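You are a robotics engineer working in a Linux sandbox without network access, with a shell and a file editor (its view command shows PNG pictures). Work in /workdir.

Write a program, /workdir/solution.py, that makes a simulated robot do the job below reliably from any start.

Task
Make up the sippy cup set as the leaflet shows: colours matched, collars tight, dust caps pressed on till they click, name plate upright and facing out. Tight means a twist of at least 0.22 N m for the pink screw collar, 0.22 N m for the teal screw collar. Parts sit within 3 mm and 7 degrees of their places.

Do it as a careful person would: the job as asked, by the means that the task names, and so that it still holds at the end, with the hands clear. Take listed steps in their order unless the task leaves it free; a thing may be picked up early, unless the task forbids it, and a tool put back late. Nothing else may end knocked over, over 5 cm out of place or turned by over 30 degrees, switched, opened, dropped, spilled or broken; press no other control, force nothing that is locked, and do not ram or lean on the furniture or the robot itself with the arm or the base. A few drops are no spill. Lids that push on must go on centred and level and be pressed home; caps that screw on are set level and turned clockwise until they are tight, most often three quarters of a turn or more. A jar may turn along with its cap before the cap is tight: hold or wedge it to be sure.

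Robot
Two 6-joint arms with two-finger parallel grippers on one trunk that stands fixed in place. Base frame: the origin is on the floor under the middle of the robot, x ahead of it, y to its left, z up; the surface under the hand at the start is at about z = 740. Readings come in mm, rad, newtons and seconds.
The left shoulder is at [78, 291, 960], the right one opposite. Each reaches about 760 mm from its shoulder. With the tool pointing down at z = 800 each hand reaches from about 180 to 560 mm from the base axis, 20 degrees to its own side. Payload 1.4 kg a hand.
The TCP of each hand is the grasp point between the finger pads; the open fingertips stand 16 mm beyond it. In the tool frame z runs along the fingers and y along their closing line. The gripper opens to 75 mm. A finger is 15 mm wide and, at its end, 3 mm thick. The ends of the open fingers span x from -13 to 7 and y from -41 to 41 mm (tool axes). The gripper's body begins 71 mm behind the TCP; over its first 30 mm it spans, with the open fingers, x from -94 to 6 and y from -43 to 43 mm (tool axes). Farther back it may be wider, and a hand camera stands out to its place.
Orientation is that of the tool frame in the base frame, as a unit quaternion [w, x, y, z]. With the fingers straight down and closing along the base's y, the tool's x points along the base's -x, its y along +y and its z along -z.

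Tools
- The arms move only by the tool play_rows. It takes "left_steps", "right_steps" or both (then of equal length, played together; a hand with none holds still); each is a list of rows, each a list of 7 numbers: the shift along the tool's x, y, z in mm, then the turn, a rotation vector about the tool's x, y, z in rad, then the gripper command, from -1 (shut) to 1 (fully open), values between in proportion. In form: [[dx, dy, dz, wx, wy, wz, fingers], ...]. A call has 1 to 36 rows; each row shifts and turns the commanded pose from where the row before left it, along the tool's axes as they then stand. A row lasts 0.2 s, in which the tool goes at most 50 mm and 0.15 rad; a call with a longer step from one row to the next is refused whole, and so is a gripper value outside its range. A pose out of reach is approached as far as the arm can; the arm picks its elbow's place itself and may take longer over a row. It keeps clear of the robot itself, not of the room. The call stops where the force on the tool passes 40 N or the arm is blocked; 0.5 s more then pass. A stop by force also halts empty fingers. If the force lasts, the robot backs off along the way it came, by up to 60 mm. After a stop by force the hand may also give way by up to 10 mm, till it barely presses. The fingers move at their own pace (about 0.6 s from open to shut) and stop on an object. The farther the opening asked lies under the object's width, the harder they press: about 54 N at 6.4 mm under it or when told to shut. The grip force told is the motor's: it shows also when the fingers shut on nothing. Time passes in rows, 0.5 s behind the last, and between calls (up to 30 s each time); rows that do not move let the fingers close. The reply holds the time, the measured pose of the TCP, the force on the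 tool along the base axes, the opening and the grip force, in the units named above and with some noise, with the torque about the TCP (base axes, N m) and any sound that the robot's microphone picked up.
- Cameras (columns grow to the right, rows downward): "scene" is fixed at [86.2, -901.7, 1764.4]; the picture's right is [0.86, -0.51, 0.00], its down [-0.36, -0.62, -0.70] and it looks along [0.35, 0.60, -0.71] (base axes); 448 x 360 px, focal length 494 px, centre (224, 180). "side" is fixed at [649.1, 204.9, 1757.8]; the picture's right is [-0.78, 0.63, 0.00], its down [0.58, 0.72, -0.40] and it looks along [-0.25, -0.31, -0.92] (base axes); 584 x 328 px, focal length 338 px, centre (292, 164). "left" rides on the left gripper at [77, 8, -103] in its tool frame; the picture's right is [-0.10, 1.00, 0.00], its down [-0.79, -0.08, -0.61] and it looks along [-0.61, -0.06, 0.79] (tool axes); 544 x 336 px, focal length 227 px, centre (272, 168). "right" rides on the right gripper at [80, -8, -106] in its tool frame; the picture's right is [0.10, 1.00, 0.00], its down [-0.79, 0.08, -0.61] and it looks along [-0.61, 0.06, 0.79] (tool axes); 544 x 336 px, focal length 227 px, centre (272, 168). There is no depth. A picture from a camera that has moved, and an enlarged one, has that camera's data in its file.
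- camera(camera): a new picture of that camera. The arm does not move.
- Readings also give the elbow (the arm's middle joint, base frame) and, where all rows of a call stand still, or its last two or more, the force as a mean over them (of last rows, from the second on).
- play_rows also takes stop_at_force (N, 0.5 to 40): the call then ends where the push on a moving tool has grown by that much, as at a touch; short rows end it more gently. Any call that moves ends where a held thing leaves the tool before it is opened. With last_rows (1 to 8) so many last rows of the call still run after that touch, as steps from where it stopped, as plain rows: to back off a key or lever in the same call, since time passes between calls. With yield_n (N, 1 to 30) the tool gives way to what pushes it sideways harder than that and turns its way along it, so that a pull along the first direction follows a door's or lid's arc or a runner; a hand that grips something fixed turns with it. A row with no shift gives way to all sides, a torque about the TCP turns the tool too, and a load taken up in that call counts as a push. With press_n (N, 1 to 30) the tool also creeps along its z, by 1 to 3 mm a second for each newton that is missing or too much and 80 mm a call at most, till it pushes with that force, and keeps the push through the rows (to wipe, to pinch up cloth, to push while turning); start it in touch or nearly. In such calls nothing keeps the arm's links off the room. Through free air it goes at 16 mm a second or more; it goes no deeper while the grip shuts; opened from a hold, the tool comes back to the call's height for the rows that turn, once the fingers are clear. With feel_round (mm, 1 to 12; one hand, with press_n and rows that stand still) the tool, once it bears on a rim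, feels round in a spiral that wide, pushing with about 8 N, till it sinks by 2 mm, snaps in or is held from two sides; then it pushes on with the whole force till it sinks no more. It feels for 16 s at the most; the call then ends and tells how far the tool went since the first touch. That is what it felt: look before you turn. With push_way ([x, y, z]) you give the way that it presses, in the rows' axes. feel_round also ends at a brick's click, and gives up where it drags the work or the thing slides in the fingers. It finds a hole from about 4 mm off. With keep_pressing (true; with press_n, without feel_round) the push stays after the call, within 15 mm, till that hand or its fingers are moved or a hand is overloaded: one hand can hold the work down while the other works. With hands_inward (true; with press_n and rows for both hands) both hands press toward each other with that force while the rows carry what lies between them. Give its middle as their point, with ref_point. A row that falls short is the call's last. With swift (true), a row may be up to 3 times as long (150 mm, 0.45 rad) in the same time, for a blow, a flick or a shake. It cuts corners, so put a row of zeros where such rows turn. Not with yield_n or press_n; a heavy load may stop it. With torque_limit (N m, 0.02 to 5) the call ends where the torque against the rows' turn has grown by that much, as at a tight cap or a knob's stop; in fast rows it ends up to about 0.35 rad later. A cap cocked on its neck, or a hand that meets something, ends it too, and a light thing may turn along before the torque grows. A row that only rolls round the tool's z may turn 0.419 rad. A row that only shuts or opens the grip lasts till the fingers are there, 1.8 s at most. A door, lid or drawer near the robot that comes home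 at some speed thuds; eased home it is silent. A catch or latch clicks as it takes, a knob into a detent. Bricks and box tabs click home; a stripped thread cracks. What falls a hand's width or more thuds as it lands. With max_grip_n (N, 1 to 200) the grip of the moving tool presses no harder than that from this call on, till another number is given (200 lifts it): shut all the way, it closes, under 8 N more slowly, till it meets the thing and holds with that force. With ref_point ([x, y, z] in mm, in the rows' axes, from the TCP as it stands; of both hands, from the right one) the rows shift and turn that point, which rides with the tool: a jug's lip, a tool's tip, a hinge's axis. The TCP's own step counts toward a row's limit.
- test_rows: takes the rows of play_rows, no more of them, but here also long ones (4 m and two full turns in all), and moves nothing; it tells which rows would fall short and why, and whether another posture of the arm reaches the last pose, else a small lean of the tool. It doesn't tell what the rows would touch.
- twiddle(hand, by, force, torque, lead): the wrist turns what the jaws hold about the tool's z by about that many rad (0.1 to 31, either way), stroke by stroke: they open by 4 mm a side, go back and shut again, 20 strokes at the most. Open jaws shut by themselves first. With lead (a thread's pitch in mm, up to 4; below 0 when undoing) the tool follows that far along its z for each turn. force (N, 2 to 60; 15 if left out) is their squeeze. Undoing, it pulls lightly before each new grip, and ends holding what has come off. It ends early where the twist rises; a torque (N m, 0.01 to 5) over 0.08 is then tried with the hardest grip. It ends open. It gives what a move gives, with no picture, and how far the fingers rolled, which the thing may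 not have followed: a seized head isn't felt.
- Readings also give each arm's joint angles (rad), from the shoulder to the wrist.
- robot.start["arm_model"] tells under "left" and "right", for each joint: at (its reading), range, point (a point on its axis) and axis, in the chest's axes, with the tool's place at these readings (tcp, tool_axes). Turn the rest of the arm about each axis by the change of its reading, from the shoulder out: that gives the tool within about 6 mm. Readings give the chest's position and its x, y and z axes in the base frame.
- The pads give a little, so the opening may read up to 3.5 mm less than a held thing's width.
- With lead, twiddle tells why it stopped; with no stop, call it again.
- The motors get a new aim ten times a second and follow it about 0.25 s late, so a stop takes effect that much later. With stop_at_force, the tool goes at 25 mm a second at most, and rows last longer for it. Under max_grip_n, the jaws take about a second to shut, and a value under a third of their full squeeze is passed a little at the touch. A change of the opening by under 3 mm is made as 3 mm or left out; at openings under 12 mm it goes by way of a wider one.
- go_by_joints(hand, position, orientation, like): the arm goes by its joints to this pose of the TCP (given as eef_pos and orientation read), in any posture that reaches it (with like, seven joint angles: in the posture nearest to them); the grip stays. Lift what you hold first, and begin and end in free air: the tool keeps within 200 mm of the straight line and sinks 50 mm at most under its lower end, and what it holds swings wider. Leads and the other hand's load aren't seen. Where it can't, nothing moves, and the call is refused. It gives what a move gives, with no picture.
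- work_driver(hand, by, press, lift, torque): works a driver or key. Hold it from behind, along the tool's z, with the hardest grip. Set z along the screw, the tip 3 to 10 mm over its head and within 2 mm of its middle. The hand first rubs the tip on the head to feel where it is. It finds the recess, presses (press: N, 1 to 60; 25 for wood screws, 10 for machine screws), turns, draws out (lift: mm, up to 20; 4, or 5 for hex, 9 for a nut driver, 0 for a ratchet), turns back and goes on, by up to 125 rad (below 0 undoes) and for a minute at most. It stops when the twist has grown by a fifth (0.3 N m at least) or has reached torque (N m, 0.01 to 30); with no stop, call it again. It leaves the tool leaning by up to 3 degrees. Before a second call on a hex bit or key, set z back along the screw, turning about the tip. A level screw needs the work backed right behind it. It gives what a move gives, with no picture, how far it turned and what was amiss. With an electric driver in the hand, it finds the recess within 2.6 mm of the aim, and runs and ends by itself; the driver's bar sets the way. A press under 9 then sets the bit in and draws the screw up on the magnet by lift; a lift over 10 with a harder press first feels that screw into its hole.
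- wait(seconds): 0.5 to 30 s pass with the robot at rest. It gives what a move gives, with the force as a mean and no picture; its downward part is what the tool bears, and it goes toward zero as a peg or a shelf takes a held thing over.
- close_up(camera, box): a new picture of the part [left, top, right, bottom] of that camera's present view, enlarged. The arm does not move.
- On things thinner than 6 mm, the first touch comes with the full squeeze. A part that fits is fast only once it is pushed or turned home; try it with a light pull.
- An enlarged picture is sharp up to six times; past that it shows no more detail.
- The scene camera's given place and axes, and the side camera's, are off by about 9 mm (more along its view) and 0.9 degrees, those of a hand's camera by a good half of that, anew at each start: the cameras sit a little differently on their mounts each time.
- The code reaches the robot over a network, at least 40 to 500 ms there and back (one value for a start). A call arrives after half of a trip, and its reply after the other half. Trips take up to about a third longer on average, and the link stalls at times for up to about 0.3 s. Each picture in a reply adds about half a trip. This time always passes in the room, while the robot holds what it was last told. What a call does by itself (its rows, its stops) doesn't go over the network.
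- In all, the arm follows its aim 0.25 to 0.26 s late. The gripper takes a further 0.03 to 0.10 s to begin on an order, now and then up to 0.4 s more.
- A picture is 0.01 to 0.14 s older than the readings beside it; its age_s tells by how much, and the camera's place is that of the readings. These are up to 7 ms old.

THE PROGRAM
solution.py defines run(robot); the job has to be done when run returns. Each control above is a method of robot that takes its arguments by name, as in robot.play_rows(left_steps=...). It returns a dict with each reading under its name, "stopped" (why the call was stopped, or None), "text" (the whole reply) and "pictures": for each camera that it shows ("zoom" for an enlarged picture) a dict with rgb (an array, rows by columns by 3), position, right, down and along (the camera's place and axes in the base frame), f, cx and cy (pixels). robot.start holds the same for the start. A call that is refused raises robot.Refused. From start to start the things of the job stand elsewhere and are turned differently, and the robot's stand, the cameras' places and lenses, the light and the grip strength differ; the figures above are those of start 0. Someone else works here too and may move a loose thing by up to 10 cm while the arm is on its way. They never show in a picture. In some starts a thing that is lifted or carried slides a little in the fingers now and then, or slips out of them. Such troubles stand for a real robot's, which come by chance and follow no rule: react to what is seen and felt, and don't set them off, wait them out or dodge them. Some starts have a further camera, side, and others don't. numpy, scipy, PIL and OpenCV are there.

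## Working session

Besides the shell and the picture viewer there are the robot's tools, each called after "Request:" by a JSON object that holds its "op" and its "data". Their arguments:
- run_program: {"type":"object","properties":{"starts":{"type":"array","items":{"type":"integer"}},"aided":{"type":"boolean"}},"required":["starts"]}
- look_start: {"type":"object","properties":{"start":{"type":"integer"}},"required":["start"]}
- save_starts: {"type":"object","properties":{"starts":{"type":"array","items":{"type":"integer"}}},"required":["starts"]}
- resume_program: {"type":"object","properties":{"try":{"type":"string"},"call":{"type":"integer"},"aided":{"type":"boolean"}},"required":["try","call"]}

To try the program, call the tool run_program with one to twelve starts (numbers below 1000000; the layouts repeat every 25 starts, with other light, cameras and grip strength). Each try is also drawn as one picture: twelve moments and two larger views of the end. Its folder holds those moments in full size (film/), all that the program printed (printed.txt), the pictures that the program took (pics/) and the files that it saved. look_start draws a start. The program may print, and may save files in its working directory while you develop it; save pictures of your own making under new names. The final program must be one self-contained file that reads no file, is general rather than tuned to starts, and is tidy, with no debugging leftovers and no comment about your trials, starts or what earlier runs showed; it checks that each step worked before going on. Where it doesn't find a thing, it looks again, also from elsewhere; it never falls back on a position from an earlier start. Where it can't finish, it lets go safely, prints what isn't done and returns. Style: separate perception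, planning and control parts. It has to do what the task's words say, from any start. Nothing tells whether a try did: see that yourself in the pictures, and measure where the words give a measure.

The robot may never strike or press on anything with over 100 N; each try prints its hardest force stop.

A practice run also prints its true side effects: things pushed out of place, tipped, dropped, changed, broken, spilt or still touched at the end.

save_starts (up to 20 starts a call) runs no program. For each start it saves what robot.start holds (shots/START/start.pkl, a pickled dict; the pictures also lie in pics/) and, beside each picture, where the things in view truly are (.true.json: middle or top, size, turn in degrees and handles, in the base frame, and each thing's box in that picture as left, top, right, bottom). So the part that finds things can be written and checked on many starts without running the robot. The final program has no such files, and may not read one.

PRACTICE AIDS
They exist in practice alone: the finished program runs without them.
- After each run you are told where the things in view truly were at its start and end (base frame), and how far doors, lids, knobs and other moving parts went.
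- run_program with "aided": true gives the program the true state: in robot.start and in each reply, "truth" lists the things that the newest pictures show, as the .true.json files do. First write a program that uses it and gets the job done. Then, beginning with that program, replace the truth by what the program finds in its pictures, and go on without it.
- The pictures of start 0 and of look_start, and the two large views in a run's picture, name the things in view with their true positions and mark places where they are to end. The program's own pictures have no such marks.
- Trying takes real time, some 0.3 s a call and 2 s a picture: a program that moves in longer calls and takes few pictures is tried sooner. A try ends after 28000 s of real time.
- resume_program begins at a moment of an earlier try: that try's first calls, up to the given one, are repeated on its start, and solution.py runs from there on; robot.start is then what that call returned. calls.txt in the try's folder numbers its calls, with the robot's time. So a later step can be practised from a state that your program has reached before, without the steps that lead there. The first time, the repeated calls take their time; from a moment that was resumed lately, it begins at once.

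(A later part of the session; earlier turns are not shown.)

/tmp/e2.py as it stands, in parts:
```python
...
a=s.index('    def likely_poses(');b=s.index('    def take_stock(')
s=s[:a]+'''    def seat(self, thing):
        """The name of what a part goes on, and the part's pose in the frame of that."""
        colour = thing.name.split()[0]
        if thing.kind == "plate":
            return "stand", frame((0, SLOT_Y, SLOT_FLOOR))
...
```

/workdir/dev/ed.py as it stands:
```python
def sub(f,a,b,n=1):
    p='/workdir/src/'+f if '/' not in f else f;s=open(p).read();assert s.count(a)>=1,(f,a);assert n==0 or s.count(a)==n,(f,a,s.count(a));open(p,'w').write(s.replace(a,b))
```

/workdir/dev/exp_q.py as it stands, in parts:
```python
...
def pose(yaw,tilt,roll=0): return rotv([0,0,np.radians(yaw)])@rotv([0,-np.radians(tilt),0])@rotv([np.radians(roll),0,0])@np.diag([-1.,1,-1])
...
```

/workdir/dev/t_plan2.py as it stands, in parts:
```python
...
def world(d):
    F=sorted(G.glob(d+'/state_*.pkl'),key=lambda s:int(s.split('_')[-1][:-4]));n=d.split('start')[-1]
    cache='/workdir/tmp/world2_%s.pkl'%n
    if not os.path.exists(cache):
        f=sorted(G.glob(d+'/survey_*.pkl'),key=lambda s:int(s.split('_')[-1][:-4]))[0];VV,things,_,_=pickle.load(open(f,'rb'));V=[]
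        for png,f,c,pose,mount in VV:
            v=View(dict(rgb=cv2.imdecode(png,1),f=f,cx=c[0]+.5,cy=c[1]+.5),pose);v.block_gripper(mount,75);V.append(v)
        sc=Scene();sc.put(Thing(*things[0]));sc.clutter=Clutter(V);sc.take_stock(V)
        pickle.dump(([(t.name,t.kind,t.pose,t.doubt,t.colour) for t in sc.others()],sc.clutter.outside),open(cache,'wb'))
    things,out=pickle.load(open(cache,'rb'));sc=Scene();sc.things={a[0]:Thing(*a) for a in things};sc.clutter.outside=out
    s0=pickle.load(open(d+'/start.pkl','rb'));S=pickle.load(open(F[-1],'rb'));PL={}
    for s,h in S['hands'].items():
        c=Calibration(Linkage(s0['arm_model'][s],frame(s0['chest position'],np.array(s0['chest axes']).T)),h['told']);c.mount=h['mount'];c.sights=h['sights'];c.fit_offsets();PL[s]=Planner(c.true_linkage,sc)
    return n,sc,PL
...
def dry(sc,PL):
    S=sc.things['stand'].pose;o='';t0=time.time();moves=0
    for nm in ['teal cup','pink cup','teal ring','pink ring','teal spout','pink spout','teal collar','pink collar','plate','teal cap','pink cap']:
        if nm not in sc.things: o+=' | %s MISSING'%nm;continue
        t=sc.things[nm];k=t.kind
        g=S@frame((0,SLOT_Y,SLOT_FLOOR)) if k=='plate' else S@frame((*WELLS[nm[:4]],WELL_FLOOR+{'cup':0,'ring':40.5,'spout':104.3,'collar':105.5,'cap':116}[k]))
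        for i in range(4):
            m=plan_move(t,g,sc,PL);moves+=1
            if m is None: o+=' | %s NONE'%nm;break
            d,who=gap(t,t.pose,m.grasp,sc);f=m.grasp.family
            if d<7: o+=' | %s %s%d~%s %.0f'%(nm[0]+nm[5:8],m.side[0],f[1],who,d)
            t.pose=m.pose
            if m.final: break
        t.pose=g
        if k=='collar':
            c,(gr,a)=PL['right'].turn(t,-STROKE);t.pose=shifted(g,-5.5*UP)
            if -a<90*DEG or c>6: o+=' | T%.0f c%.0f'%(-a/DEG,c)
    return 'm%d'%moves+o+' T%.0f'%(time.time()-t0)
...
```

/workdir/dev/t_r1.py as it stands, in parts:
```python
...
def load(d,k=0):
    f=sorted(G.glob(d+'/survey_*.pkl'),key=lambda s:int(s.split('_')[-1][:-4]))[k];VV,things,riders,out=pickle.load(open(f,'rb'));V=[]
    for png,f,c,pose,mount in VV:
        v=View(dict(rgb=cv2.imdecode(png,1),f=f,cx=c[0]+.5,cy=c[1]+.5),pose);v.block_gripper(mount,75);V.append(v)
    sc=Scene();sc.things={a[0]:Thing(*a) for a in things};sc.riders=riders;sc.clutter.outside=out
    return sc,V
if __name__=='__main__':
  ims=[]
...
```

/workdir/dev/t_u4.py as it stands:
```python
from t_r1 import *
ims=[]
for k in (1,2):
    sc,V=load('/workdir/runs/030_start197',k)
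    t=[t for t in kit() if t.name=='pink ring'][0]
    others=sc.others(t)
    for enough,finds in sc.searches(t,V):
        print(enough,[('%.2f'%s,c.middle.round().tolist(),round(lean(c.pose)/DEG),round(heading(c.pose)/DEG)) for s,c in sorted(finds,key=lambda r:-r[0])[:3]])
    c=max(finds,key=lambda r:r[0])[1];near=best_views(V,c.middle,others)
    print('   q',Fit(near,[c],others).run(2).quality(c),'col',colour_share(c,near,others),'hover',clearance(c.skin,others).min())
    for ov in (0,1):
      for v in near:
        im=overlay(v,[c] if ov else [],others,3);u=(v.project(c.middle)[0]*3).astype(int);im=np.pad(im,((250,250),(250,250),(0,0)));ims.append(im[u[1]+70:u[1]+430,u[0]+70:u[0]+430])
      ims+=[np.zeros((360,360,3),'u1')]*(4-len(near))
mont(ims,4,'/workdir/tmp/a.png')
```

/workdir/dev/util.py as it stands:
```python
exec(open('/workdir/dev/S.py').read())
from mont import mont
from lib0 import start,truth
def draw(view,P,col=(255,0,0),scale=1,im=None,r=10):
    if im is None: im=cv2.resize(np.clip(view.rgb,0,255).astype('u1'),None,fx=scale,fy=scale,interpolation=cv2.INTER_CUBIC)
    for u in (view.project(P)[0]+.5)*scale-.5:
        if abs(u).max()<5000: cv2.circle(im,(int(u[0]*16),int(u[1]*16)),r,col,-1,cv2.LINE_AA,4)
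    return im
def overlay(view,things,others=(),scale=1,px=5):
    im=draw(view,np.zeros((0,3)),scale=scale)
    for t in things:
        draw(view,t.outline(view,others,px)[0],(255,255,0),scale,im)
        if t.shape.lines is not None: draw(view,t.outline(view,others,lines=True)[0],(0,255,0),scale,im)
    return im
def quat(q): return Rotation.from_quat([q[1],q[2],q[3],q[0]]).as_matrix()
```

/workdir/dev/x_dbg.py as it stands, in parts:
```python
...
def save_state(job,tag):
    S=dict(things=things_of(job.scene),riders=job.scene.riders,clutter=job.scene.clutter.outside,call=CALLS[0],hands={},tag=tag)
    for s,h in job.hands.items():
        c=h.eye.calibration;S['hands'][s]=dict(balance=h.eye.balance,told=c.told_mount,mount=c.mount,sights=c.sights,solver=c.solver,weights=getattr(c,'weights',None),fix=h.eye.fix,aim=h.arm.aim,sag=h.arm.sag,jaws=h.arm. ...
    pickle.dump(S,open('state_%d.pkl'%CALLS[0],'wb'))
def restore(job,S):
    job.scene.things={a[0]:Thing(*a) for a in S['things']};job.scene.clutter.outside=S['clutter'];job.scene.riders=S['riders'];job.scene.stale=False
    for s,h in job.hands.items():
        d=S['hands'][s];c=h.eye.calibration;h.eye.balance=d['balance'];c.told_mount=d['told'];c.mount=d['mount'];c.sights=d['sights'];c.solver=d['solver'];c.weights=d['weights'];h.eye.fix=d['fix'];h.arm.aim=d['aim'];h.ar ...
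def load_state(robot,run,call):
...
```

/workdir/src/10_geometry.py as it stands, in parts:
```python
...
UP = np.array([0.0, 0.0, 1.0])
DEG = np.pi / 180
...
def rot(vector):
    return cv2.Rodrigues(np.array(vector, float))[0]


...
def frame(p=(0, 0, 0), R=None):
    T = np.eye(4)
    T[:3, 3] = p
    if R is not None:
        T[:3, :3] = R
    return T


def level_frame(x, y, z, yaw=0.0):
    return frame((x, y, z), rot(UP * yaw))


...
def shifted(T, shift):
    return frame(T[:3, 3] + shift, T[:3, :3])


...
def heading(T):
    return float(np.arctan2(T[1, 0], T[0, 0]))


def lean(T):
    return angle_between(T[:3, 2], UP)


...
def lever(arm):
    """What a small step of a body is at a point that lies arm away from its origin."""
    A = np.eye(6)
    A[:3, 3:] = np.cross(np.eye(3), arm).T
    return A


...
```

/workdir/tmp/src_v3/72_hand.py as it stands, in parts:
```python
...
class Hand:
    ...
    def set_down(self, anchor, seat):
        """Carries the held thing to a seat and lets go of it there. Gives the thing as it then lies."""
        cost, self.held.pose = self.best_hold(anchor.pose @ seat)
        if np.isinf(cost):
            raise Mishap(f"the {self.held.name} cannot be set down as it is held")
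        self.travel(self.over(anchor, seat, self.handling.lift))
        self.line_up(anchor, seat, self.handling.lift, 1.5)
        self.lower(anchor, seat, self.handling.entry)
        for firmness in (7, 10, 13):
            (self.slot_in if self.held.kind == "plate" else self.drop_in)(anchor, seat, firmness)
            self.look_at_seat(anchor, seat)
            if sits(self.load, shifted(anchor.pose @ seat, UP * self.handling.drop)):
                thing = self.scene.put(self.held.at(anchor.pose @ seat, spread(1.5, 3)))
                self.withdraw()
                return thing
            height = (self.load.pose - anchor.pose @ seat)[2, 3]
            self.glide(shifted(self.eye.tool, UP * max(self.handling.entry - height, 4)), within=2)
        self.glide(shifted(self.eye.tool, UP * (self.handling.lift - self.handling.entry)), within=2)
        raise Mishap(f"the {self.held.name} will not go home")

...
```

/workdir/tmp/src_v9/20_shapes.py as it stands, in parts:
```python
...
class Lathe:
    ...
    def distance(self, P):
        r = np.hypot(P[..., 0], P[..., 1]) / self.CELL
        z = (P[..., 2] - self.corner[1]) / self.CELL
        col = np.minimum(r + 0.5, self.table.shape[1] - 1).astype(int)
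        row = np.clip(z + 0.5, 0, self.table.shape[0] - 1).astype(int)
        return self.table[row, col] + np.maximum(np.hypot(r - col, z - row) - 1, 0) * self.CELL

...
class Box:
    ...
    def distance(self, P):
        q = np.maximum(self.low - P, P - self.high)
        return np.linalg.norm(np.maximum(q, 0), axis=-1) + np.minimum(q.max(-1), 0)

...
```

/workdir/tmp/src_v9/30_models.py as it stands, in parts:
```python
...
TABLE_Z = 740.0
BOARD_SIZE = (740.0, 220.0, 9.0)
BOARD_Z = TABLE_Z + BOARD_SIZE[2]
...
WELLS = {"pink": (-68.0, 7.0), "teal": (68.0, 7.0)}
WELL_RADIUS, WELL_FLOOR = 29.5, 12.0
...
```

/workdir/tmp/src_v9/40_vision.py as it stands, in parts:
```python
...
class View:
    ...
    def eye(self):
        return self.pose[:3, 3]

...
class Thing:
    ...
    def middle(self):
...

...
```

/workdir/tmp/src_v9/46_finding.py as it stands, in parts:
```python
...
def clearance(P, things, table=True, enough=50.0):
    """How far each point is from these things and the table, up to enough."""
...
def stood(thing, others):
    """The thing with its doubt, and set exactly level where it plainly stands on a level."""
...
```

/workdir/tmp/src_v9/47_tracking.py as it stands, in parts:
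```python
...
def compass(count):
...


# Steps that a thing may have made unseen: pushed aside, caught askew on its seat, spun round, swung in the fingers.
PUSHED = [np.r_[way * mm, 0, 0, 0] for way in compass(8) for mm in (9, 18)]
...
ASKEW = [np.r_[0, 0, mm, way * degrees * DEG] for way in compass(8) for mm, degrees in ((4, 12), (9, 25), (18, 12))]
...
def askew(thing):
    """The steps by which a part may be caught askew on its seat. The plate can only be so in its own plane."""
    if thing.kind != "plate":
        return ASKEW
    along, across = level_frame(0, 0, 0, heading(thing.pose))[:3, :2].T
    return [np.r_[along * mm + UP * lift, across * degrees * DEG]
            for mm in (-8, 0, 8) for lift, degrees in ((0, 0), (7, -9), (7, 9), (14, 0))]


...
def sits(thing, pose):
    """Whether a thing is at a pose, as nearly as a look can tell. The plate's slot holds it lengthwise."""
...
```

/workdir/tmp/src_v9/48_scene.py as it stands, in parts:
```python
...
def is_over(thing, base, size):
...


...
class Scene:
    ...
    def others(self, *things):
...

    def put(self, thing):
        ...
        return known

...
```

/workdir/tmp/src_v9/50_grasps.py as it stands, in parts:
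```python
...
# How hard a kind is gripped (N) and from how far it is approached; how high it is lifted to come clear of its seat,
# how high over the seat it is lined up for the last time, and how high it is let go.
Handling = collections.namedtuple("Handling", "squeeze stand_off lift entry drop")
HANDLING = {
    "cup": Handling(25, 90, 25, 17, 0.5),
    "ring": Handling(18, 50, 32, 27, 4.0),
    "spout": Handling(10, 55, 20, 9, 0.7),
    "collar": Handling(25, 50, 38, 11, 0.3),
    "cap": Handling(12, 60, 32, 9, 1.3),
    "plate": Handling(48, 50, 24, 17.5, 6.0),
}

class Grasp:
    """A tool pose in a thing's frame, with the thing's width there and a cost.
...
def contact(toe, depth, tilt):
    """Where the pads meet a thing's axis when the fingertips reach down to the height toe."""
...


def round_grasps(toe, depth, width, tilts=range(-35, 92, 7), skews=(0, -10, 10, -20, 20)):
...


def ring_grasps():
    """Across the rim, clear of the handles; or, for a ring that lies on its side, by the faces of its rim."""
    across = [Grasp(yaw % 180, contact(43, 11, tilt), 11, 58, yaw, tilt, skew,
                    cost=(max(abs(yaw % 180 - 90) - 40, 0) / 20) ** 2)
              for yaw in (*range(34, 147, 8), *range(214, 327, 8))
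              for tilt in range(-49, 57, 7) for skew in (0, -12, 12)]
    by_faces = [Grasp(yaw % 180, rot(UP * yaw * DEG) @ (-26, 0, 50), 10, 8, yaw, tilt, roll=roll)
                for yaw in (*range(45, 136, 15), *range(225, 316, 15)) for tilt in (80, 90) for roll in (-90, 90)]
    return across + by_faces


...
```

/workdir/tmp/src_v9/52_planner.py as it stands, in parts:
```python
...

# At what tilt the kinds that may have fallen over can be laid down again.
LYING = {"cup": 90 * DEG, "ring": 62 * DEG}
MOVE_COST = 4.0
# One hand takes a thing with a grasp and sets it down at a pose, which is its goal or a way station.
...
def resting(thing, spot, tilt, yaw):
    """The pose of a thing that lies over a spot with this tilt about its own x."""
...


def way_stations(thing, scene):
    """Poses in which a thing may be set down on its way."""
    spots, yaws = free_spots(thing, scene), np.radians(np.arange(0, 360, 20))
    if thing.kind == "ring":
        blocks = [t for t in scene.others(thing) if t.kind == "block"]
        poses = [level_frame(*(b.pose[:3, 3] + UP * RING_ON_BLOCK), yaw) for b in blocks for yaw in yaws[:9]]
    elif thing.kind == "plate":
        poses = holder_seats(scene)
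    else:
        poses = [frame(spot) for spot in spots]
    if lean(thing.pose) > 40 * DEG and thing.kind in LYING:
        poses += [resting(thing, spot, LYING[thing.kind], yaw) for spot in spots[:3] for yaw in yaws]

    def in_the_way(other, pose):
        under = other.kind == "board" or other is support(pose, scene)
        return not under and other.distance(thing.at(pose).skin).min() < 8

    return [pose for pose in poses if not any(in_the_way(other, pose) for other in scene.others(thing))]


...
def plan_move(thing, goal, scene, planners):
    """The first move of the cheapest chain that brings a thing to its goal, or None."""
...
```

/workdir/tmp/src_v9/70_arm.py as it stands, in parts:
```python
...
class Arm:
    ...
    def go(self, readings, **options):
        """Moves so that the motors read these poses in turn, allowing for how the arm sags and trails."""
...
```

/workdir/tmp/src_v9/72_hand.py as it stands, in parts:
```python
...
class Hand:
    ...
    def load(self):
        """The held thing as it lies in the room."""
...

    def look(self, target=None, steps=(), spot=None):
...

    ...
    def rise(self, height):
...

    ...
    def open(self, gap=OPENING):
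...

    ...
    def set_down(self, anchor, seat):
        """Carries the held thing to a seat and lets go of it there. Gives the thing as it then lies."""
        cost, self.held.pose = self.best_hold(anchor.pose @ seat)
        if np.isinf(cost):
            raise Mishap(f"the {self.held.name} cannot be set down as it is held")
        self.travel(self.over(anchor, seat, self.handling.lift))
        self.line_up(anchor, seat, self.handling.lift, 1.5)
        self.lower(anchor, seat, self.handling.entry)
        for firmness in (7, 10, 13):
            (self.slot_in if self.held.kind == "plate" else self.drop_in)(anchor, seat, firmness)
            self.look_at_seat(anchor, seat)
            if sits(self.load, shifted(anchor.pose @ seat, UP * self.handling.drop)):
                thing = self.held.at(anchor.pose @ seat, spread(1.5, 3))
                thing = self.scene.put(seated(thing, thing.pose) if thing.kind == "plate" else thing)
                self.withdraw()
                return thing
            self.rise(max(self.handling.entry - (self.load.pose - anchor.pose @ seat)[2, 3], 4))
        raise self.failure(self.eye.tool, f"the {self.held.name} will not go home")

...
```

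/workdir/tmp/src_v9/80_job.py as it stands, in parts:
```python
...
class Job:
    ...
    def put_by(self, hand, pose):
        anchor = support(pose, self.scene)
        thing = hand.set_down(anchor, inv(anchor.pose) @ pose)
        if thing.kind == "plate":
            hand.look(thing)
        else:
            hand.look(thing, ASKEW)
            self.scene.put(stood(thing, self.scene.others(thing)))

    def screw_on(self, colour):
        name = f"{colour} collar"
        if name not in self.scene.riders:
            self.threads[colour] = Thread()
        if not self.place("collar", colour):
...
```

View /workdir/tmp/a.png

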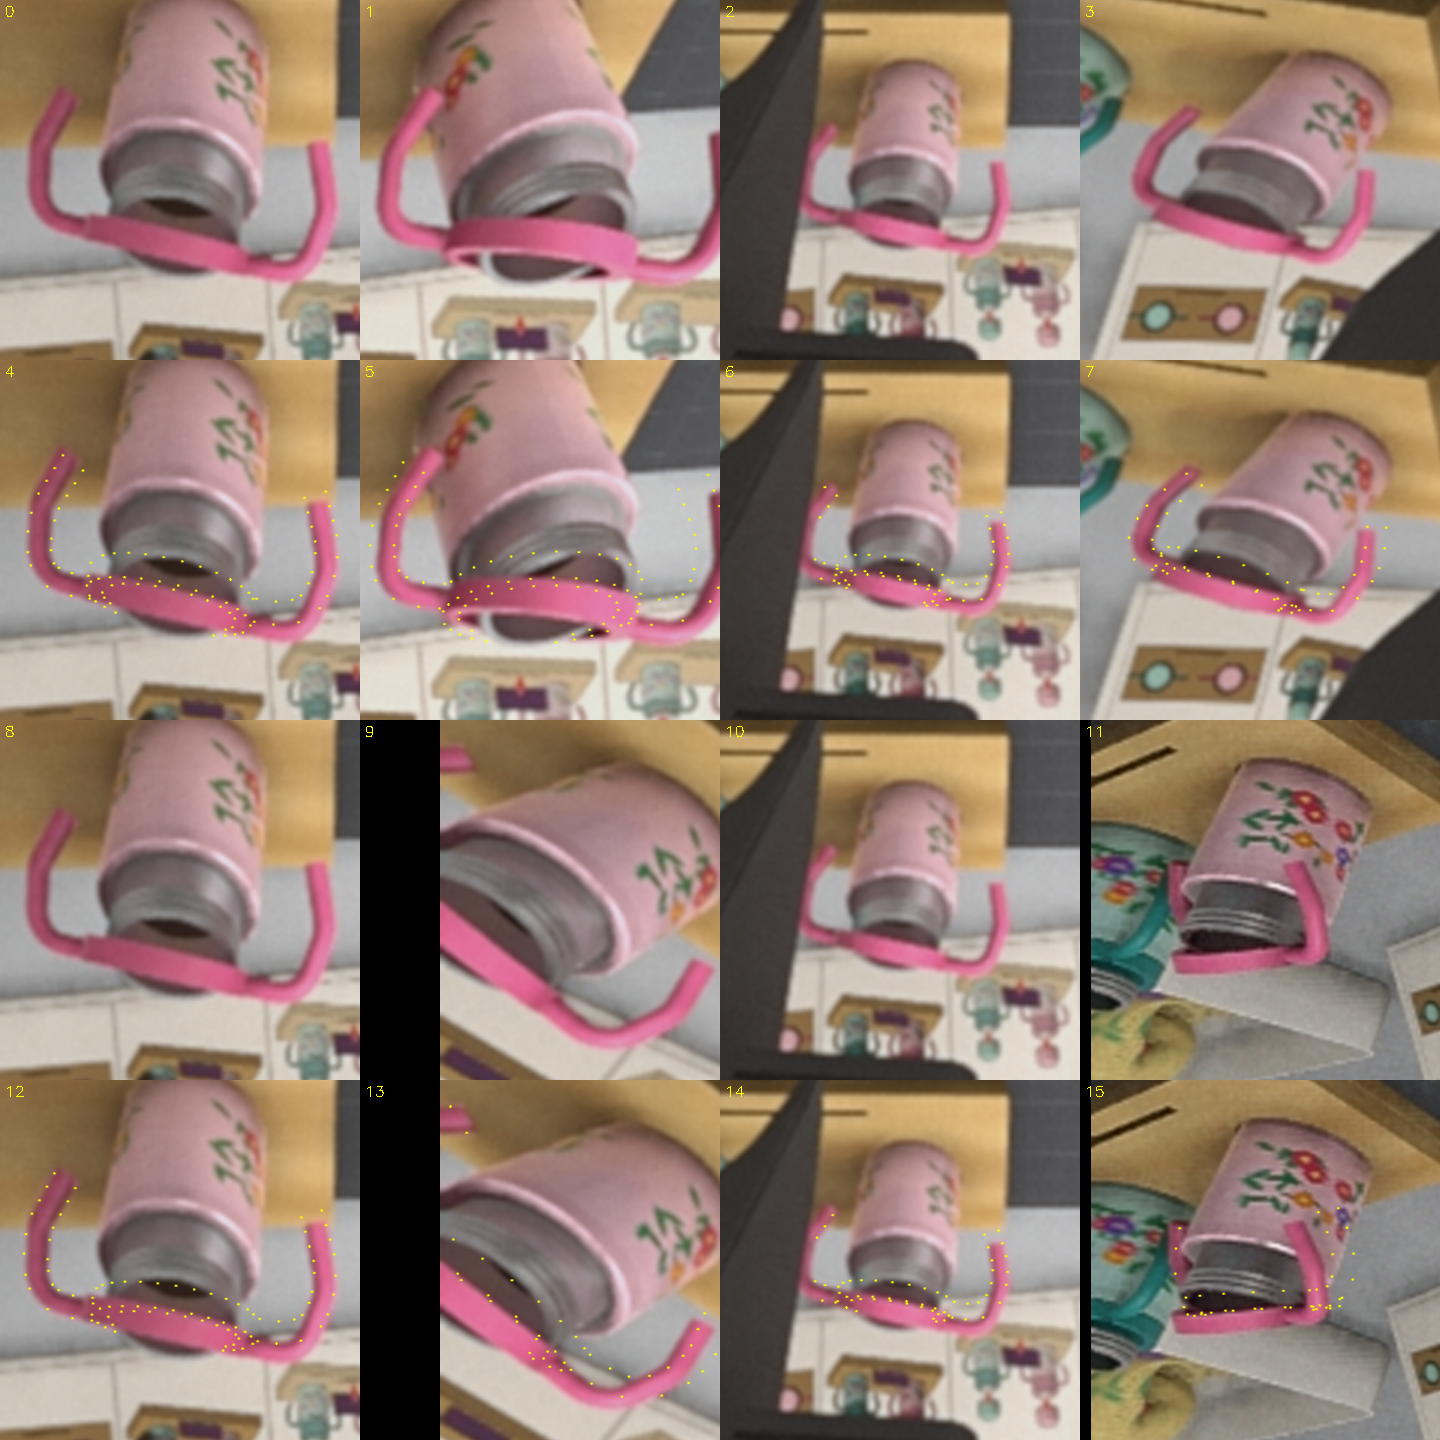

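```bash
cd /workdir && sed -n 1,75p src/40_vision.py | head -5; grep -n "class Thing" -A48 src/*.py | cut -d- -f3- | head -70; cat > dev/t_u5.py <<'E'
import glob,re,collections,numpy as np,sys
S=collections.defaultdict(list)
num=lambda s:[float(x) for x in re.findall(r"-?\d+\.?\d*",s)]
for d in sorted(glob.glob('/workdir/runs/02[6-9]*')+glob.glob('/workdir/runs/03*')):
    try: L=open(d+'/log.txt').read().split('\n')
    except: continue
    z=None;cur=None;kind=anchor=None
    for l in L:
        m=re.search(r"> approach \('(\w+)', '(\w+) ?(\w*)'",l)
        if m: kind=m[3] or m[2]
        m=re.search(r"> set_down \('(.*?)'",l)
        if m: anchor=m[1].split()[0] if 'block' in m[1] else m[1].split()[-1]
        m=re.search(r"> lower \(([\d.]+), \((\d+),\), 'miss', array\(\[(.*?)\]",l)
        if m: cur=dict(z0=z,fall=-num(m[3])[2],Z=[],F=[],at=d[-12:]+l.split()[0]);continue
        m=re.search(r"play_rows \w \d+ .*?\[(.*?)\] F \[(.*?)\]",l)
        if m:
            z=num(m[1])[2]
            if cur: cur['Z'].append(z);cur['F'].append(num(m[2])[2])
        m=re.search(r"sits .* (True|False) \[(.*)\]",l)
        if m and cur:
            n=int(abs(cur['fall'])/3.2)+1;W=cur['z0']-np.linspace(0,cur['fall'],n+1)[1:];k=min(n,len(cur['Z']));lag=np.array(cur['Z'][:k])-W[:k]
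            S[kind,anchor].append((lag.max(),m[1],num(m[2])[2],lag.round(1).tolist(),cur['at']));cur=None
for k,v in S.items():
    if k[0]=='plate': continue
    v.sort();a=np.array([x[0] for x in v]);print(k,len(v),np.percentile(a,[10,50,80,90]).round(1))
    if k[0]=='ring':
        for x in v[-14 if k[1]=='cup' else -4:]: print('    ',x[1:])
E
python3 dev/t_u5.py
```

```text
# ======================================================================
# Perception: pictures, and fitting a shape's edges to them.
# ======================================================================

def ramp(value, low, high):
src/40_vision.py:180:class Thing:
    """A thing of some kind at a pose.

    The doubt is the covariance of a step about its pivot, or None where the pose counts as exact.
    """

    def __init__(self, name, kind, pose=None, doubt=None, colour=None):
        self.name, self.kind, self.shape, self.colour = name, kind, SHAPES[kind], colour
        self.pose, self.doubt, self.pivot = pose, doubt, self.shape.middle

    def at(self, pose, doubt=None):
        other = copy.copy(self)
        other.pose, other.doubt = pose, doubt
        return other

    def after(self, step):
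        """The pose after a step about the pivot."""
        return nudged(self.hub, step) @ frame(-self.pivot)

    @property
    def hub(self):
        return self.pose @ frame(self.pivot)

    @property
    def middle(self):
        return apply(self.pose, self.shape.middle)

    @property
    def skin(self):
        return apply(self.pose, self.shape.skin)

    def distance(self, P):
        return self.shape.distance(apply(inv(self.pose), P))

    def hides(self, P, eye):
        back = inv(self.pose)
        return self.shape.hides(apply(back, P), apply(back, eye))

    def pixel_size(self, view):
        """How many mm a pixel of the view covers on this thing."""
        return (self.distance(view.eye[None])[0] + min(self.shape.radius / 2, 40)) / view.f

    def outline(self, view, others=(), pixels=7, lines=False):
        """Points and tangents of the edges (or lines) that the view shows of this thing."""
        spacing = GRID if lines else pixels * self.pixel_size(view)
        P, T = self.shape.lines if lines else self.shape.edges(apply(inv(self.pose), view.eye), spacing)
        P, T = apply(self.pose, P), T @ self.pose[:3, :3].T
        apart = np.linalg.norm(view.project(P + spacing * T)[0] - view.project(P)[0], axis=1)
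        share = np.minimum(apart / (0.6 * pixels), 1)
('cup', 'stand') 73 [0.6 1.3 2.1 2.5]
('ring', 'cup') 79 [0.7 1.5 2.5 3.5]
     ('True', 1.2, [1.9, 2.8, 0.2, 1.1, -0.2, -1.6, 0.6, 0.6], '030_start189[230]')
     ('True', -1.8, [0.9, 1.1, 1.5, 1.0, 1.7, 2.2, 2.9], '027_start159[481]')
     ('True', 1.3, [-0.1, 2.2, -4.0, 3.1, 0.6, 1.3, 1.7, 1.9], '030_start189[300]')
     ('True', 1.6, [2.3, 3.1, 2.5, -2.7, -0.3, 0.9, 0.1, 0.7], '030_start181[256]')
     ('True', 0.2, [-1.4, 1.5, 1.5, 2.2, 2.1, 2.5, 3.2], '027_start157[141]')
     ('True', -0.8, [2.6, -2.4, -1.8, -0.7, -2.7, 0.5, 1.4, 3.3], '027_start153[251]')
     ('True', 1.6, [-0.6, 1.8, 3.4, 4.3, 2.7, 2.2, 1.9], '030_start180[260]')
     ('True', -0.7, [1.2, 2.5, 4.4, 0.5, -1.7, -1.2, -0.6, -0.1], '026_start142[236]')
     ('False', 16.9, [1.6, 3.0, 4.0, 4.7], '030_start190[215]')
     ('False', 19.1, [0.9, 1.7, 3.2, 4.8], '026_start143[192]')
     ('True', -0.4, [1.1, 2.4, 5.0, 0.2, -0.2, -1.2, -0.7, -0.5], '026_start143[207]')
     ('False', 7.2, [-0.6, -1.1, -1.0, -1.5, -1.0, 1.1, 3.4, 5.8], '030_start197[252]')
     ('False', 6.9, [-0.4, 0.0, 0.1, -1.0, 0.0, 0.4, 3.6, 6.1], '030_start197[231]')
     ('False', 20.0, [1.2, 2.8, 4.9, 6.9, 5.5, 6.8], '030_start197[208]')
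('ring', 'block') 16 [0.9 1.4 1.9 2.1]
     ('True', 0.8, [1.7, 1.9, 1.0, 0.1, -0.1, -0.6, 0.3, 0.3], '027_start160[224]')
     ('True', 1.9, [1.6, 1.6, 1.9, 1.4, 1.2, 0.7, 0.9], '026_start141[200]')
     ('True', -0.7, [1.7, 1.2, 1.5, 1.7, 2.1, 2.2, 1.5], '026_start147[225]')
     ('True', -0.1, [1.2, 2.0, 1.8, 1.3, 2.3, 2.3, 3.0], '030_start179[277]')
('spout', 'board') 43 [0.1 0.9 1.1 1.2]
('spout', 'cup') 73 [0.2 1.1 1.7 2.4]
('collar', 'cup') 84 [0.7 1.8 2.4 2.8]
('cap', 'collar') 81 [0.7 1.9 2.5 2.7]
('ring', 'board') 5 [1.  1.7 1.9 2.3]
     ('True', 2.2, [0.6, -1.4, 1.1, 0.5, 0.2, -0.1, -0.8, 0.8], '026_start140[212]')
     ('True', 1.5, [0.5, 1.7, 1.6, -0.8, 0.8, -1.1, -0.8, 0.7], '030_start190[172]')
     ('True', 1.1, [0.0, -2.1, 0.3, 1.0, 1.6, 0.7, -0.2, 1.7], '027_start155[230]')
     ('True', -2.1, [2.6, 0.5, 2.0, 1.0, 0.1, 0.3, -0.7, -1.7], '027_start159[439]')
('cap', 'board') 2 [0.9 0.9 0.9 0.9]
('cup', 'board') 6 [0.8 1.3 1.7 1.8]
```

```bash
cd /workdir && cat dev/ed.py dev/build.py; grep -n "RING_ON_BLOCK\|HANDLE\b\|SEATS\|LYING\|askew(\|ASKEW\|\.drop\|sits(" src/*.py; ls dev/x_*.py; cat dev/x_5.py dev/x_6.py
```

```text
def sub(f,a,b,n=1):
    p='/workdir/src/'+f if '/' not in f else f;s=open(p).read();assert s.count(a)>=1,(f,a);assert n==0 or s.count(a)==n,(f,a,s.count(a));open(p,'w').write(s.replace(a,b))
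import glob,sys
def source(upto=99,extra=()):
    fs=[f for f in sorted(glob.glob('/workdir/src/*.py')) if int(f.split('/')[-1][:2])<=upto]
    return '\n\n\n'.join(open(f).read().strip('\n') for f in fs+list(extra))+'\n'
if __name__=='__main__':
    upto=int(sys.argv[1]) if len(sys.argv)>1 else 99
    s=source(upto,sys.argv[2:]); compile(s,'solution.py','exec'); open('/workdir/solution.py','w').write(s); print(len(s.split('\n')),'lines')
src/30_models.py:17:RING_ON_BLOCK = 3.0
src/30_models.py:19:SEATS = {"ring": ("cup", 40.5), "spout": ("cup", 104.3), "collar": ("cup", 105.5), "cap": ("collar", 16.0)}
src/30_models.py:45:HANDLE = np.array([(27, 0, 50), (41, 0, 50), (48.5, 0, 46.5), (52.5, 0, 37), (52.5, 0, 23), (44, 0, 2.5)])
src/30_models.py:53:    "ring": Shape(Lathe([(23.6, 46), (29, 46), (29, 54), (23.6, 54)]), Tube(HANDLE, 4), Tube(HANDLE * [-1, 1, 1], 4)),
src/47_tracking.py:12:ASKEW = [np.r_[0, 0, mm, way * degrees * DEG] for way in compass(8) for mm, degrees in ((4, 12), (9, 25), (18, 12))]
src/47_tracking.py:13:ASKEW += [np.r_[0, 0, mm, 0, 0, 0] for mm in (0, 8, 16, 24)] + PUSHED[:-2:4]
src/47_tracking.py:19:def askew(thing):
src/47_tracking.py:22:        return ASKEW
src/47_tracking.py:95:def sits(thing, pose):
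src/48_scene.py:97:        anchor, height = SEATS[thing.kind]
src/48_scene.py:118:            steps = askew(on_seat) + SPUN * (thing.kind == "ring")
src/52_planner.py:150:LYING = {"cup": 90 * DEG, "ring": 62 * DEG}
src/52_planner.py:164:    merit[room < (-20 if thing.kind in LYING else 6)] = -np.inf
src/52_planner.py:183:        poses = [level_frame(*(b.pose[:3, 3] + UP * RING_ON_BLOCK), yaw) for b in blocks for yaw in yaws[:9]]
src/52_planner.py:188:    if lean(thing.pose) > 40 * DEG and thing.kind in LYING:
src/52_planner.py:189:        poses += [resting(thing, spot, LYING[thing.kind], yaw) for spot in spots[:3] for yaw in yaws]
src/52_planner.py:207:    rises = [0.0, HANDLING[thing.kind].drop] + [0.0] * len(poses)
src/72_hand.py:141:        thing = self.held.at(shifted(pose, UP * self.handling.drop))
src/72_hand.py:142:        cost, hold = self.planner.best(thing, holds, self.handling.lift - self.handling.drop, slack=1.0)
src/72_hand.py:181:        self.lower(anchor, seat, self.handling.drop, firmness)
src/72_hand.py:211:            self.lower(anchor, cocked(0, -2), self.handling.drop, firmness)
src/72_hand.py:222:            (self.slot_in if self.held.kind == "plate" else self.drop_in)(anchor, seat, firmness)
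src/72_hand.py:224:            if sits(self.load, shifted(anchor.pose @ seat, UP * self.handling.drop)):
src/80_job.py:100:        if not sits(thing, anchor.pose @ seat):
src/80_job.py:110:            if kind != "plate" and hand.eye.look(thing, steps=ASKEW) and sits(thing, anchor.pose @ seat):
src/80_job.py:112:        self.inspect(thing, askew(thing), thing.pose[:3, 1] if kind == "plate" else None)
src/80_job.py:113:        return sits(thing, anchor.pose @ seat) and self.mount(thing)
src/80_job.py:127:            hand.look(thing, ASKEW)
dev/x_1.py
dev/x_2.py
dev/x_3.py
dev/x_4.py
dev/x_5.py
dev/x_6.py
dev/x_dbg.py
dev/x_survey.py
def main(robot):
    job=Job(robot);out=[]
    for side in('right',):
        h=job.hands[side];A=h.arm.reading
        for y in(-120,-200,-260,-320,-380,-440,-520):
          for z in(760,820,900):
            for yaw,tilt in((0,0),(0,28),(0,50),(-45,28),(45,28),(-80,10),(80,10),(0,-20),(-40,0),(40,0)):
                b=np.arctan2(y+300,330-60)
                P=[pointing((400,y,z+40),yaw*DEG,tilt*DEG),pointing((400,y,z),yaw*DEG,tilt*DEG),pointing((130,y,z),yaw*DEG,tilt*DEG)]
                rows=[];at=A
                for p in P:
                    d=difference(p,at);rows.append([*map(float,d[:3]@at[:3,:3]),*map(float,d[3:]@at[:3,:3]),1.0]);at=p
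                try: t=robot.r.test_rows(**{side+'_steps':rows})['text']
                except Exception as e: t='EXC '+str(e)
                out.append((y,z,yaw,tilt,t))
    pickle.dump(out,open('test.pkl','wb'));print(out[0],out[11])
def main(robot):
    job=Job(robot);job.scene.take_stock(job.first_views());print([t.name for t in job.scene.missing()])
    r=job.scene.things.get('pink ring');print(r and (r.middle,lean(r.pose)/DEG),tr('pink handle ring'))
```

```bash
cd /workdir && cat > dev/e1.py <<'E'
from ed import sub
sub('30_models.py','RING_ON_BLOCK = 3.0','RING_ON_BLOCK = 49.0')
sub('30_models.py','"ring": ("cup", 40.5)','"ring": ("cup", 86.5)')
sub('30_models.py','''HANDLE = np.array([(27, 0, 50), (41, 0, 50), (48.5, 0, 46.5), (52.5, 0, 37), (52.5, 0, 23), (44, 0, 2.5)])''',
'''# The foot of a ring is the underside of its rim, so that its handles hang below that.
HANDLE = np.array([(27, 0, 4), (41, 0, 4), (48.5, 0, 0.5), (52.5, 0, -9), (52.5, 0, -23), (44, 0, -43.5)])''')
sub('30_models.py','[(23.6, 46), (29, 46), (29, 54), (23.6, 54)]','[(23.6, 0), (29, 0), (29, 8), (23.6, 8)]')
sub('47_tracking.py','''ASKEW = [np.r_[0, 0, mm, way * degrees * DEG] for way in compass(8) for mm, degrees in ((4, 12), (9, 25), (18, 12))]
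ASKEW += [np.r_[0, 0, mm, 0, 0, 0] for mm in (0, 8, 16, 24)] + PUSHED[:-2:4]
''','')
sub('47_tracking.py','''# Steps that a thing may have made unseen: pushed aside, caught askew on its seat, spun round, swung in the fingers.''',
'''# Steps that a thing may have made unseen: pushed aside, spun round, swung in the fingers.''')
sub('47_tracking.py','''    if thing.kind != "plate":
        return ASKEW
    along, across = level_frame(0, 0, 0, heading(thing.pose))[:3, :2].T
    return [np.r_[along * mm + UP * lift, across * degrees * DEG]
            for mm in (-8, 0, 8) for lift, degrees in ((0, 0), (7, -9), (7, 9), (14, 0))]
''','''    if thing.kind == "plate":
        along, across = level_frame(0, 0, 0, heading(thing.pose))[:3, :2].T
        return [np.r_[along * mm + UP * lift, across * degrees * DEG]
                for mm in (-8, 0, 8) for lift, degrees in ((0, 0), (7, -9), (7, 9), (14, 0))]
    perches = [(4, 12), (9, 25), (18, 12)] + [(17, 27), (25, 27)] * (thing.kind == "ring")
    steps = [np.r_[0, 0, mm, way * degrees * DEG] for way in compass(8) for mm, degrees in perches]
    steps += [np.r_[0, 0, mm, 0, 0, 0] for mm in (0, 8, 16, 24)] + PUSHED[:-2:4]
    about_rim = lever(thing.middle - thing.pose[:3, 3]) if thing.kind == "ring" else np.eye(6)
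    return [about_rim @ step for step in steps]
''')
sub('80_job.py','hand.eye.look(thing, steps=ASKEW)','hand.eye.look(thing, steps=askew(thing))')
sub('80_job.py','''        if thing.kind == "plate":
            hand.look(thing)
        else:
            hand.look(thing, ASKEW)
            self.scene.put(stood(thing, self.scene.others(thing)))
''','''        if not hand.eye.look(thing, steps=() if thing.kind == "plate" else askew(thing)):
            self.scene.stale = True
        elif thing.kind != "plate":
            self.scene.put(stood(thing, self.scene.others(thing)))
''')
sub('50_grasps.py','''# how high over the seat it is lined up for the last time, and how high it is let go.
Handling = collections.namedtuple("Handling", "squeeze stand_off lift entry drop")
HANDLING = {
    "cup": Handling(25, 90, 25, 17, 0.5),
    "ring": Handling(18, 50, 32, 27, 4.0),
    "spout": Handling(10, 55, 20, 9, 0.7),
    "collar": Handling(25, 50, 38, 11, 0.3),
    "cap": Handling(12, 60, 32, 9, 1.3),
    "plate": Handling(48, 50, 24, 17.5, 6.0),
}''','''# how high over the seat it is lined up for the last time, how high it is let go, and how far it may fall at most.
Handling = collections.namedtuple("Handling", "squeeze stand_off lift entry drop fall")
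HANDLING = {
    "cup": Handling(25, 90, 25, 17, 0.5, 0.5),
    "ring": Handling(18, 50, 32, 27, 4.0, 11.0),
    "spout": Handling(10, 55, 20, 9, 0.7, 0.7),
    "collar": Handling(25, 50, 38, 11, 0.3, 0.3),
    "cap": Handling(12, 60, 32, 9, 1.3, 1.3),
    "plate": Handling(48, 50, 24, 17.5, 6.0, 6.0),
}''')
sub('72_hand.py','''            if sits(self.load, shifted(anchor.pose @ seat, UP * self.handling.drop)):
''','''            height = (self.load.pose - anchor.pose @ seat)[2, 3]
            if sits(self.load, shifted(anchor.pose @ seat, UP * np.clip(height, 0, self.handling.fall))):
''')
sub('72_hand.py','''            self.rise(max(self.handling.entry - (self.load.pose - anchor.pose @ seat)[2, 3], 4))''','''            self.rise(max(self.handling.entry - height, 4))''')
sub('50_grasps.py','''    """Across the rim, clear of the handles; or, for a ring that lies on its side, by the faces of its rim."""
    across = [Grasp(yaw % 180, contact(43, 11, tilt), 11, 58, yaw, tilt, skew,
                    cost=(max(abs(yaw % 180 - 90) - 40, 0) / 20) ** 2)
''','''    """Across the rim, clear of the handles; by the rim's faces if it lies on its side; by its wall if upside down."""
    across = [Grasp(yaw % 180, contact(-3, 11, tilt), 11, 58, yaw, tilt, skew,
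                    cost=(max(abs(yaw % 180 - 90) - 40, 0) / 20) ** 2 + max(tilt - 42, 0) / 5)
''')
sub('50_grasps.py','(-26, 0, 50)','(-26, 0, 4)')
sub('50_grasps.py','''    return across + by_faces
''','''    by_wall = [Grasp((yaw % 180, side), rot(UP * yaw * DEG) @ (0, side * 26, 6 - 7 * abs(np.sin(tilt * DEG))), 16, 6,
                     yaw, tilt)
               for yaw in (*range(-45, 46, 15), *range(135, 226, 15)) for tilt in range(150, 211, 10) for side in (-1, 1)]
    return across + by_faces + by_wall
''')
sub('52_planner.py','''# At what tilt the kinds that may have fallen over can be laid down again.
LYING = {"cup": 90 * DEG, "ring": 62 * DEG}
''','''# At what tilt a ring rests on its side.
RING_LYING = 62 * DEG
''')
sub('52_planner.py','-20 if thing.kind in LYING else 6','-20 if thing.shape.radius > 50 else 6')
sub('52_planner.py','''    if lean(thing.pose) > 40 * DEG and thing.kind in LYING:
        poses += [resting(thing, spot, LYING[thing.kind], yaw) for spot in spots[:3] for yaw in yaws]
''','''    if lean(thing.pose) > 40 * DEG and thing.kind not in ("spout", "plate"):
        tilt = RING_LYING if thing.kind == "ring" and lean(thing.pose) < 120 * DEG else 90 * DEG
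        poses += [resting(thing, spot, tilt, yaw) for spot in spots[:3] for yaw in yaws]
''')
sub('52_planner.py','''    """Poses in which a thing may be set down on its way."""''','''    """Poses in which a thing may be set down on its way. One that has fallen over may be laid on its side."""''')
sub('/workdir/dev/x_dbg.py','''def restore(job,S):
''','''def restore(job,S):
    if not S.get('rim'):
        S['things']=[(a[0],a[1],a[2]@frame(UP*46) if a[1]=='ring' else a[2],*a[3:]) for a in S['things']];S['riders']={n:p@frame(UP*46) if 'ring' in n else p for n,p in S['riders'].items()}
''')
sub('/workdir/dev/x_dbg.py','hands={},tag=tag)','hands={},tag=tag,rim=True)')
sub('/workdir/dev/t_r1.py','''    return sc,V
''','''    if int(d.split('/')[-1][:3])<=30:
        for t in sc.others():
            if t.kind=='ring': t.pose=t.pose@frame(UP*46)
        sc.riders={n:p@frame(UP*46) if 'ring' in n else p for n,p in riders.items()}
    return sc,V
''')
sub('/workdir/dev/t_plan2.py',"'ring':40.5","'ring':86.5")
sub('/workdir/dev/t_plan2.py',"world2_","world3_")
E
dev/py e1.py; cat dev/S.py; dev/py t_u4.py
```

```text
# loads all src modules into this namespace (for offline work)
import glob as _g
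for _f in sorted(_g.glob('/workdir/src/*.py')): exec(compile(open(_f).read(),_f,'exec'))
import pickle,time,sys,json,os
np.set_printoptions(precision=2,suppress=True,linewidth=200)
0.36 []
0.24 [('0.12', [369.0, -125.0, 781.0], 177, 7), ('0.02', [378.0, -130.0, 753.0], 49, -114), ('0.01', [586.0, -466.0, 749.0], 67, -50)]
0.24 [('0.42', [488.0, -281.0, 853.0], 37, -93), ('0.21', [486.0, -281.0, 853.0], 27, -92), ('0.20', [492.0, -282.0, 848.0], 23, -93)]
   q 0.5395750698724359 col 0.6503449 hover 0.5
0.36 []
0.24 [('0.12', [370.0, -125.0, 780.0], 178, 107), ('0.05', [550.0, -288.0, 763.0], 8, 26), ('0.03', [361.0, -125.0, 756.0], 4, 113)]
0.24 [('0.41', [487.0, -282.0, 853.0], 37, -93), ('0.22', [488.0, -281.0, 850.0], 26, -89), ('0.19', [491.0, -280.0, 852.0], 26, -87)]
   q 0.511528776290851 col 0.6260102 hover 0.25
```

```bash
cd /workdir && dev/py -c "
from ed import sub
sub('47_tracking.py','[(17, 27), (25, 27)]','[(17, 27), (26, 35)]')
sub('50_grasps.py','''    \"collar\": round_grasps(2.5, 11, 56),
    \"cap\": round_grasps(3, 8, 48),
''','''    \"collar\": round_grasps(2.5, 11, 56) + round_grasps(2.5, 11, 56, OVERTURNED, [0]),
    \"cap\": round_grasps(3, 8, 48) + round_grasps(3, 8, 48, OVERTURNED, [0]),
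''')
sub('50_grasps.py','''GRASPS = {
''','''# The tilts at which a round thing that lies upside down can be taken and laid on its side.
OVERTURNED = (-145, -138, -131, 131, 138, 145)
GRASPS = {
''')
"
cat > dev/t_u6.py <<'E'
from t_plan2 import *
import t_r1
rng=np.random.default_rng(1)
nm,tilt0=sys.argv[1],float(sys.argv[2])
for d in sys.argv[3:]:
    n,sc,PL=world('/workdir/runs/'+d);S=sc.things['stand'].pose
    def goal(nm):
        k=sc.things[nm].kind
        return S@frame((*WELLS[nm[:4]],WELL_FLOOR+{'cup':0,'ring':86.5,'spout':104.3,'collar':105.5,'cap':116}[k]))
    for o in ['teal cup','pink cup','teal ring','pink ring','teal spout','pink spout','teal collar','pink collar','teal cap','pink cap']:
        if o==nm: break
        sc.things[o].pose=goal(o)
    t=sc.things[nm];c=t.middle
    for trial in range(5):
        while 1:
            spot=np.r_[c[:2]+rng.uniform(-80,80,2),TABLE_Z];t.pose=resting(t,spot,tilt0*DEG,rng.uniform(0,6.3))
            if is_over(t,sc.things['board'],BOARD_SIZE): t.pose=shifted(t.pose,9*UP)
            if clearance(t.skin,sc.others(t),False).min()>-.1 and spot[0]>230 and sc.clutter.distance(t.skin).min()>5: break
        o='%s %s yaw %.0f:'%(n,spot.round(),heading(t.pose)/DEG);t0=time.time()
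        for i in range(6):
            m=plan_move(t,goal(nm),sc,PL)
            if m is None: o+=' NONE';break
            T=m.pose@m.grasp.tool;o+=' %s%s>%.0f'%(m.side[0],str(m.grasp.family).replace(' ',''),lean(m.pose)/DEG);t.pose=m.pose
            if m.final: break
            if t.kind=='ring' and lean(t.pose)>80*DEG: t.pose=resting(t,np.r_[t.middle[:2],BOARD_Z],62*DEG,heading(t.pose))
        print(o,'T%.0f'%(time.time()-t0),flush=True)
E
(dev/py t_u6.py "pink ring" 180 030_start183 030_start197 030_start181 > tmp/o1.txt 2>&1 &  dev/py t_u6.py "pink cap" 180 030_start176 030_start190 > tmp/o2.txt 2>&1; wait); cat tmp/o1.txt tmp/o2.txt
```

```text
Still running in the background as job /tmp/bash_jobs.1000/96f9ea98c554 (pid 12046).
```

```bash
cd /workdir && cat tmp/o1.txt tmp/o2.txt
```

```text
183 [268. 298. 740.] yaw 52: l((150,1),160,0,0)>90 r(122,42,0,0)>0 T47
183 [338. 196. 740.] yaw 153: l((150,1),160,0,0)>90 r(122,42,0,0)>0 T39
183 [239. 272. 740.] yaw 109: l((150,1),160,0,0)>90 r(122,42,0,0)>0 T42
183 [231. 224. 740.] yaw -6: l((150,1),160,0,0)>90 r(122,42,0,0)>0 T40
183 [340. 262. 740.] yaw -165: l((150,1),160,0,0)>90 r(122,42,0,0)>0 T42
197 [452. 158. 740.] yaw -10: l((150,-1),210,0,0)>90 r(138,49,12,0)>0 T48
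197 [414. 217. 740.] yaw 166: l((150,1),160,0,0)>90 r(138,49,12,0)>0 T62
197 [503. 174. 740.] yaw -57: l((150,-1),210,0,0)>90 r(138,49,12,0)>0 T43
197 [489. 214. 740.] yaw -88: l((150,-1),210,0,0)>90 r(138,49,12,0)>0 T47
197 [534. 163. 740.] yaw -70: l((150,-1),210,0,0)>90 r(138,49,12,0)>0 T48
176 [550. 181. 740.] yaw 52: l(3,138,0,0)>90 r(3,56,0,0)>0 T40
176 [472. 149. 740.] yaw -166: l(3,-131,0,0)>90 l(3,70,0,0)>0 T34
176 [520. 155. 740.] yaw 109: l(3,138,0,0)>90 r(3,56,0,0)>0 T29
176 [540.  50. 740.] yaw 146: l(3,138,0,0)>90 r(3,56,0,0)>0 T36
176 [500.  70. 740.] yaw -89: l(3,138,0,0)>90 r(3,56,0,0)>0 T34
190 [384.   8. 740.] yaw -6: l(3,138,0,0)>90 r(3,49,10,0)>0 T36
190 [493.  46. 740.] yaw -165: l(3,138,0,0)>90 r(3,49,10,0)>0 T34
190 [384. -44. 740.] yaw -10: r(3,138,0,0)>90 l(3,49,0,0)>0 r(3,28,0,0)>0 T32
190 [422. -51. 740.] yaw -135: l(3,138,0,0)>90 r(3,49,10,0)>0 T32
190 [464.  29. 740.] yaw -29: l(3,138,0,0)>90 r(3,49,10,0)>0 T31
```

```bash
cd /workdir && kill -- -$(cat /tmp/bash_jobs.1000/96f9ea98c554/pid); cat > dev/t_u7.py <<'E'
from t_plan2 import *
L={}
for d in sorted(G.glob('/workdir/runs/02[67]*')+G.glob('/workdir/runs/030*')+G.glob('/workdir/runs/025*'),key=lambda d:d.split('/')[-1][:3]):
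    if G.glob(d+'/survey_*') and G.glob(d+'/state_*'): L[int(d.split('start')[-1])%25]=d
for k in sorted(L)[int(sys.argv[1])::2]:
    n,sc,PL=world(L[k]);S=sc.things['stand'].pose
    def goal(nm): return S@frame((*WELLS[nm[:4]],WELL_FLOOR+{'cup':0,'ring':86.5}[sc.things[nm].kind]))
    for o in ['teal cup','pink cup']: sc.things[o].pose=goal(o)
    o='%2d %s'%(k,n)
    for nm in('teal ring','pink ring'):
        if nm not in sc.things: o+=' MISSING';continue
        t=sc.things[nm];o+=' | %.0f'%(lean(t.pose)/DEG)
        for i in range(5):
            m=plan_move(t,goal(nm),sc,PL)
            if m is None: o+=' NONE';break
            o+=' %s%s>%.0f'%(m.side[0],str(m.grasp.family[:3]).replace(' ',''),lean(m.pose)/DEG);t.pose=m.pose
            if m.final: break
    print(o,flush=True)
E
(dev/py t_u7.py 0 > tmp/o1.txt 2>&1 &  dev/py t_u7.py 1 > tmp/o2.txt 2>&1; wait); sort -n tmp/o1.txt tmp/o2.txt
```

```text
 0 175 | 0 r(130,28,0)>0 | 6 r(66,28,0)>0
 1 176 | 1 r(130,28,0)>0 | 54 l(114,21,0)>0 r(130,28,0)>0
 2 152 | 0 r(130,35,0)>0 | 0 l(130,28,0)>0 r(130,35,0)>0
 3 178 | 0 r(138,35,0)>0 | 0 l(58,42,0)>0
 4 179 | 0 r(130,28,0)>0 | 6 l(138,35,0)>0 r(130,28,0)>0
 5 180 | 0 r(130,42,0)>0 | 58 l(60,80,0)>62 l(58,42,0)>0
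 6 181 | 1 r(130,35,0)>0 | 0 l(50,49,0)>0
 7 157 | 0 r(130,28,0)>0 | 1 l(130,28,0)>0 r(130,28,0)>0
 8 183 | 0 r(130,28,0)>0 | 6 r(130,35,0)>0
 9 184 | 0 r(130,28,0)>0 | 5 l(114,28,0)>0 r(130,28,0)>0
10 160 | 1 r(130,28,0)>0 | 0 l(130,28,0)>0 r(130,28,0)>0
11 161 | 0 r(130,28,0)>0 | 0 l(122,28,0)>0 r(130,28,0)>0
12 137 | 0 r(130,28,0)>0 | 6 r(114,35,0)>0
13 238 | 0 r(130,28,0)>0 | 5 l(130,28,0)>0 r(130,28,0)>0
14 189 | 0 r(130,28,0)>0 | 6 l(50,7,0)>0 r(130,28,0)>0
15 190 | 2 r(130,28,0)>0 | 64 l(90,80,0)>62 r(114,28,0)>0
16 141 | 0 r(130,28,0)>0 | 5 l(66,28,0)>0 r(114,28,0)>0
17 142 | 0 r(130,28,0)>0 | 0 r(58,42,0)>0
18 143 | 0 r(130,28,0)>0 | 0 r(66,28,0)>0
19 144 | 0 r(130,28,0)>0 | 6 l(130,28,0)>0 r(130,35,0)>0
20 145 | 0 r(130,28,0)>0 | 6 l(50,7,0)>0 r(130,28,0)>0
21 146 | 0 r(130,42,0)>0 | 0 l(58,42,0)>0
22 197 | 1 r(130,28,0)>0 | 6 l(130,28,0)>0 r(130,28,0)>0
23 148 | 1 r(130,28,0)>0 | 5 r(130,28,0)>0
24 149 | 10 r(114,35,0)>1 | 5 l(114,28,0)>0 r(130,35,0)>1
```

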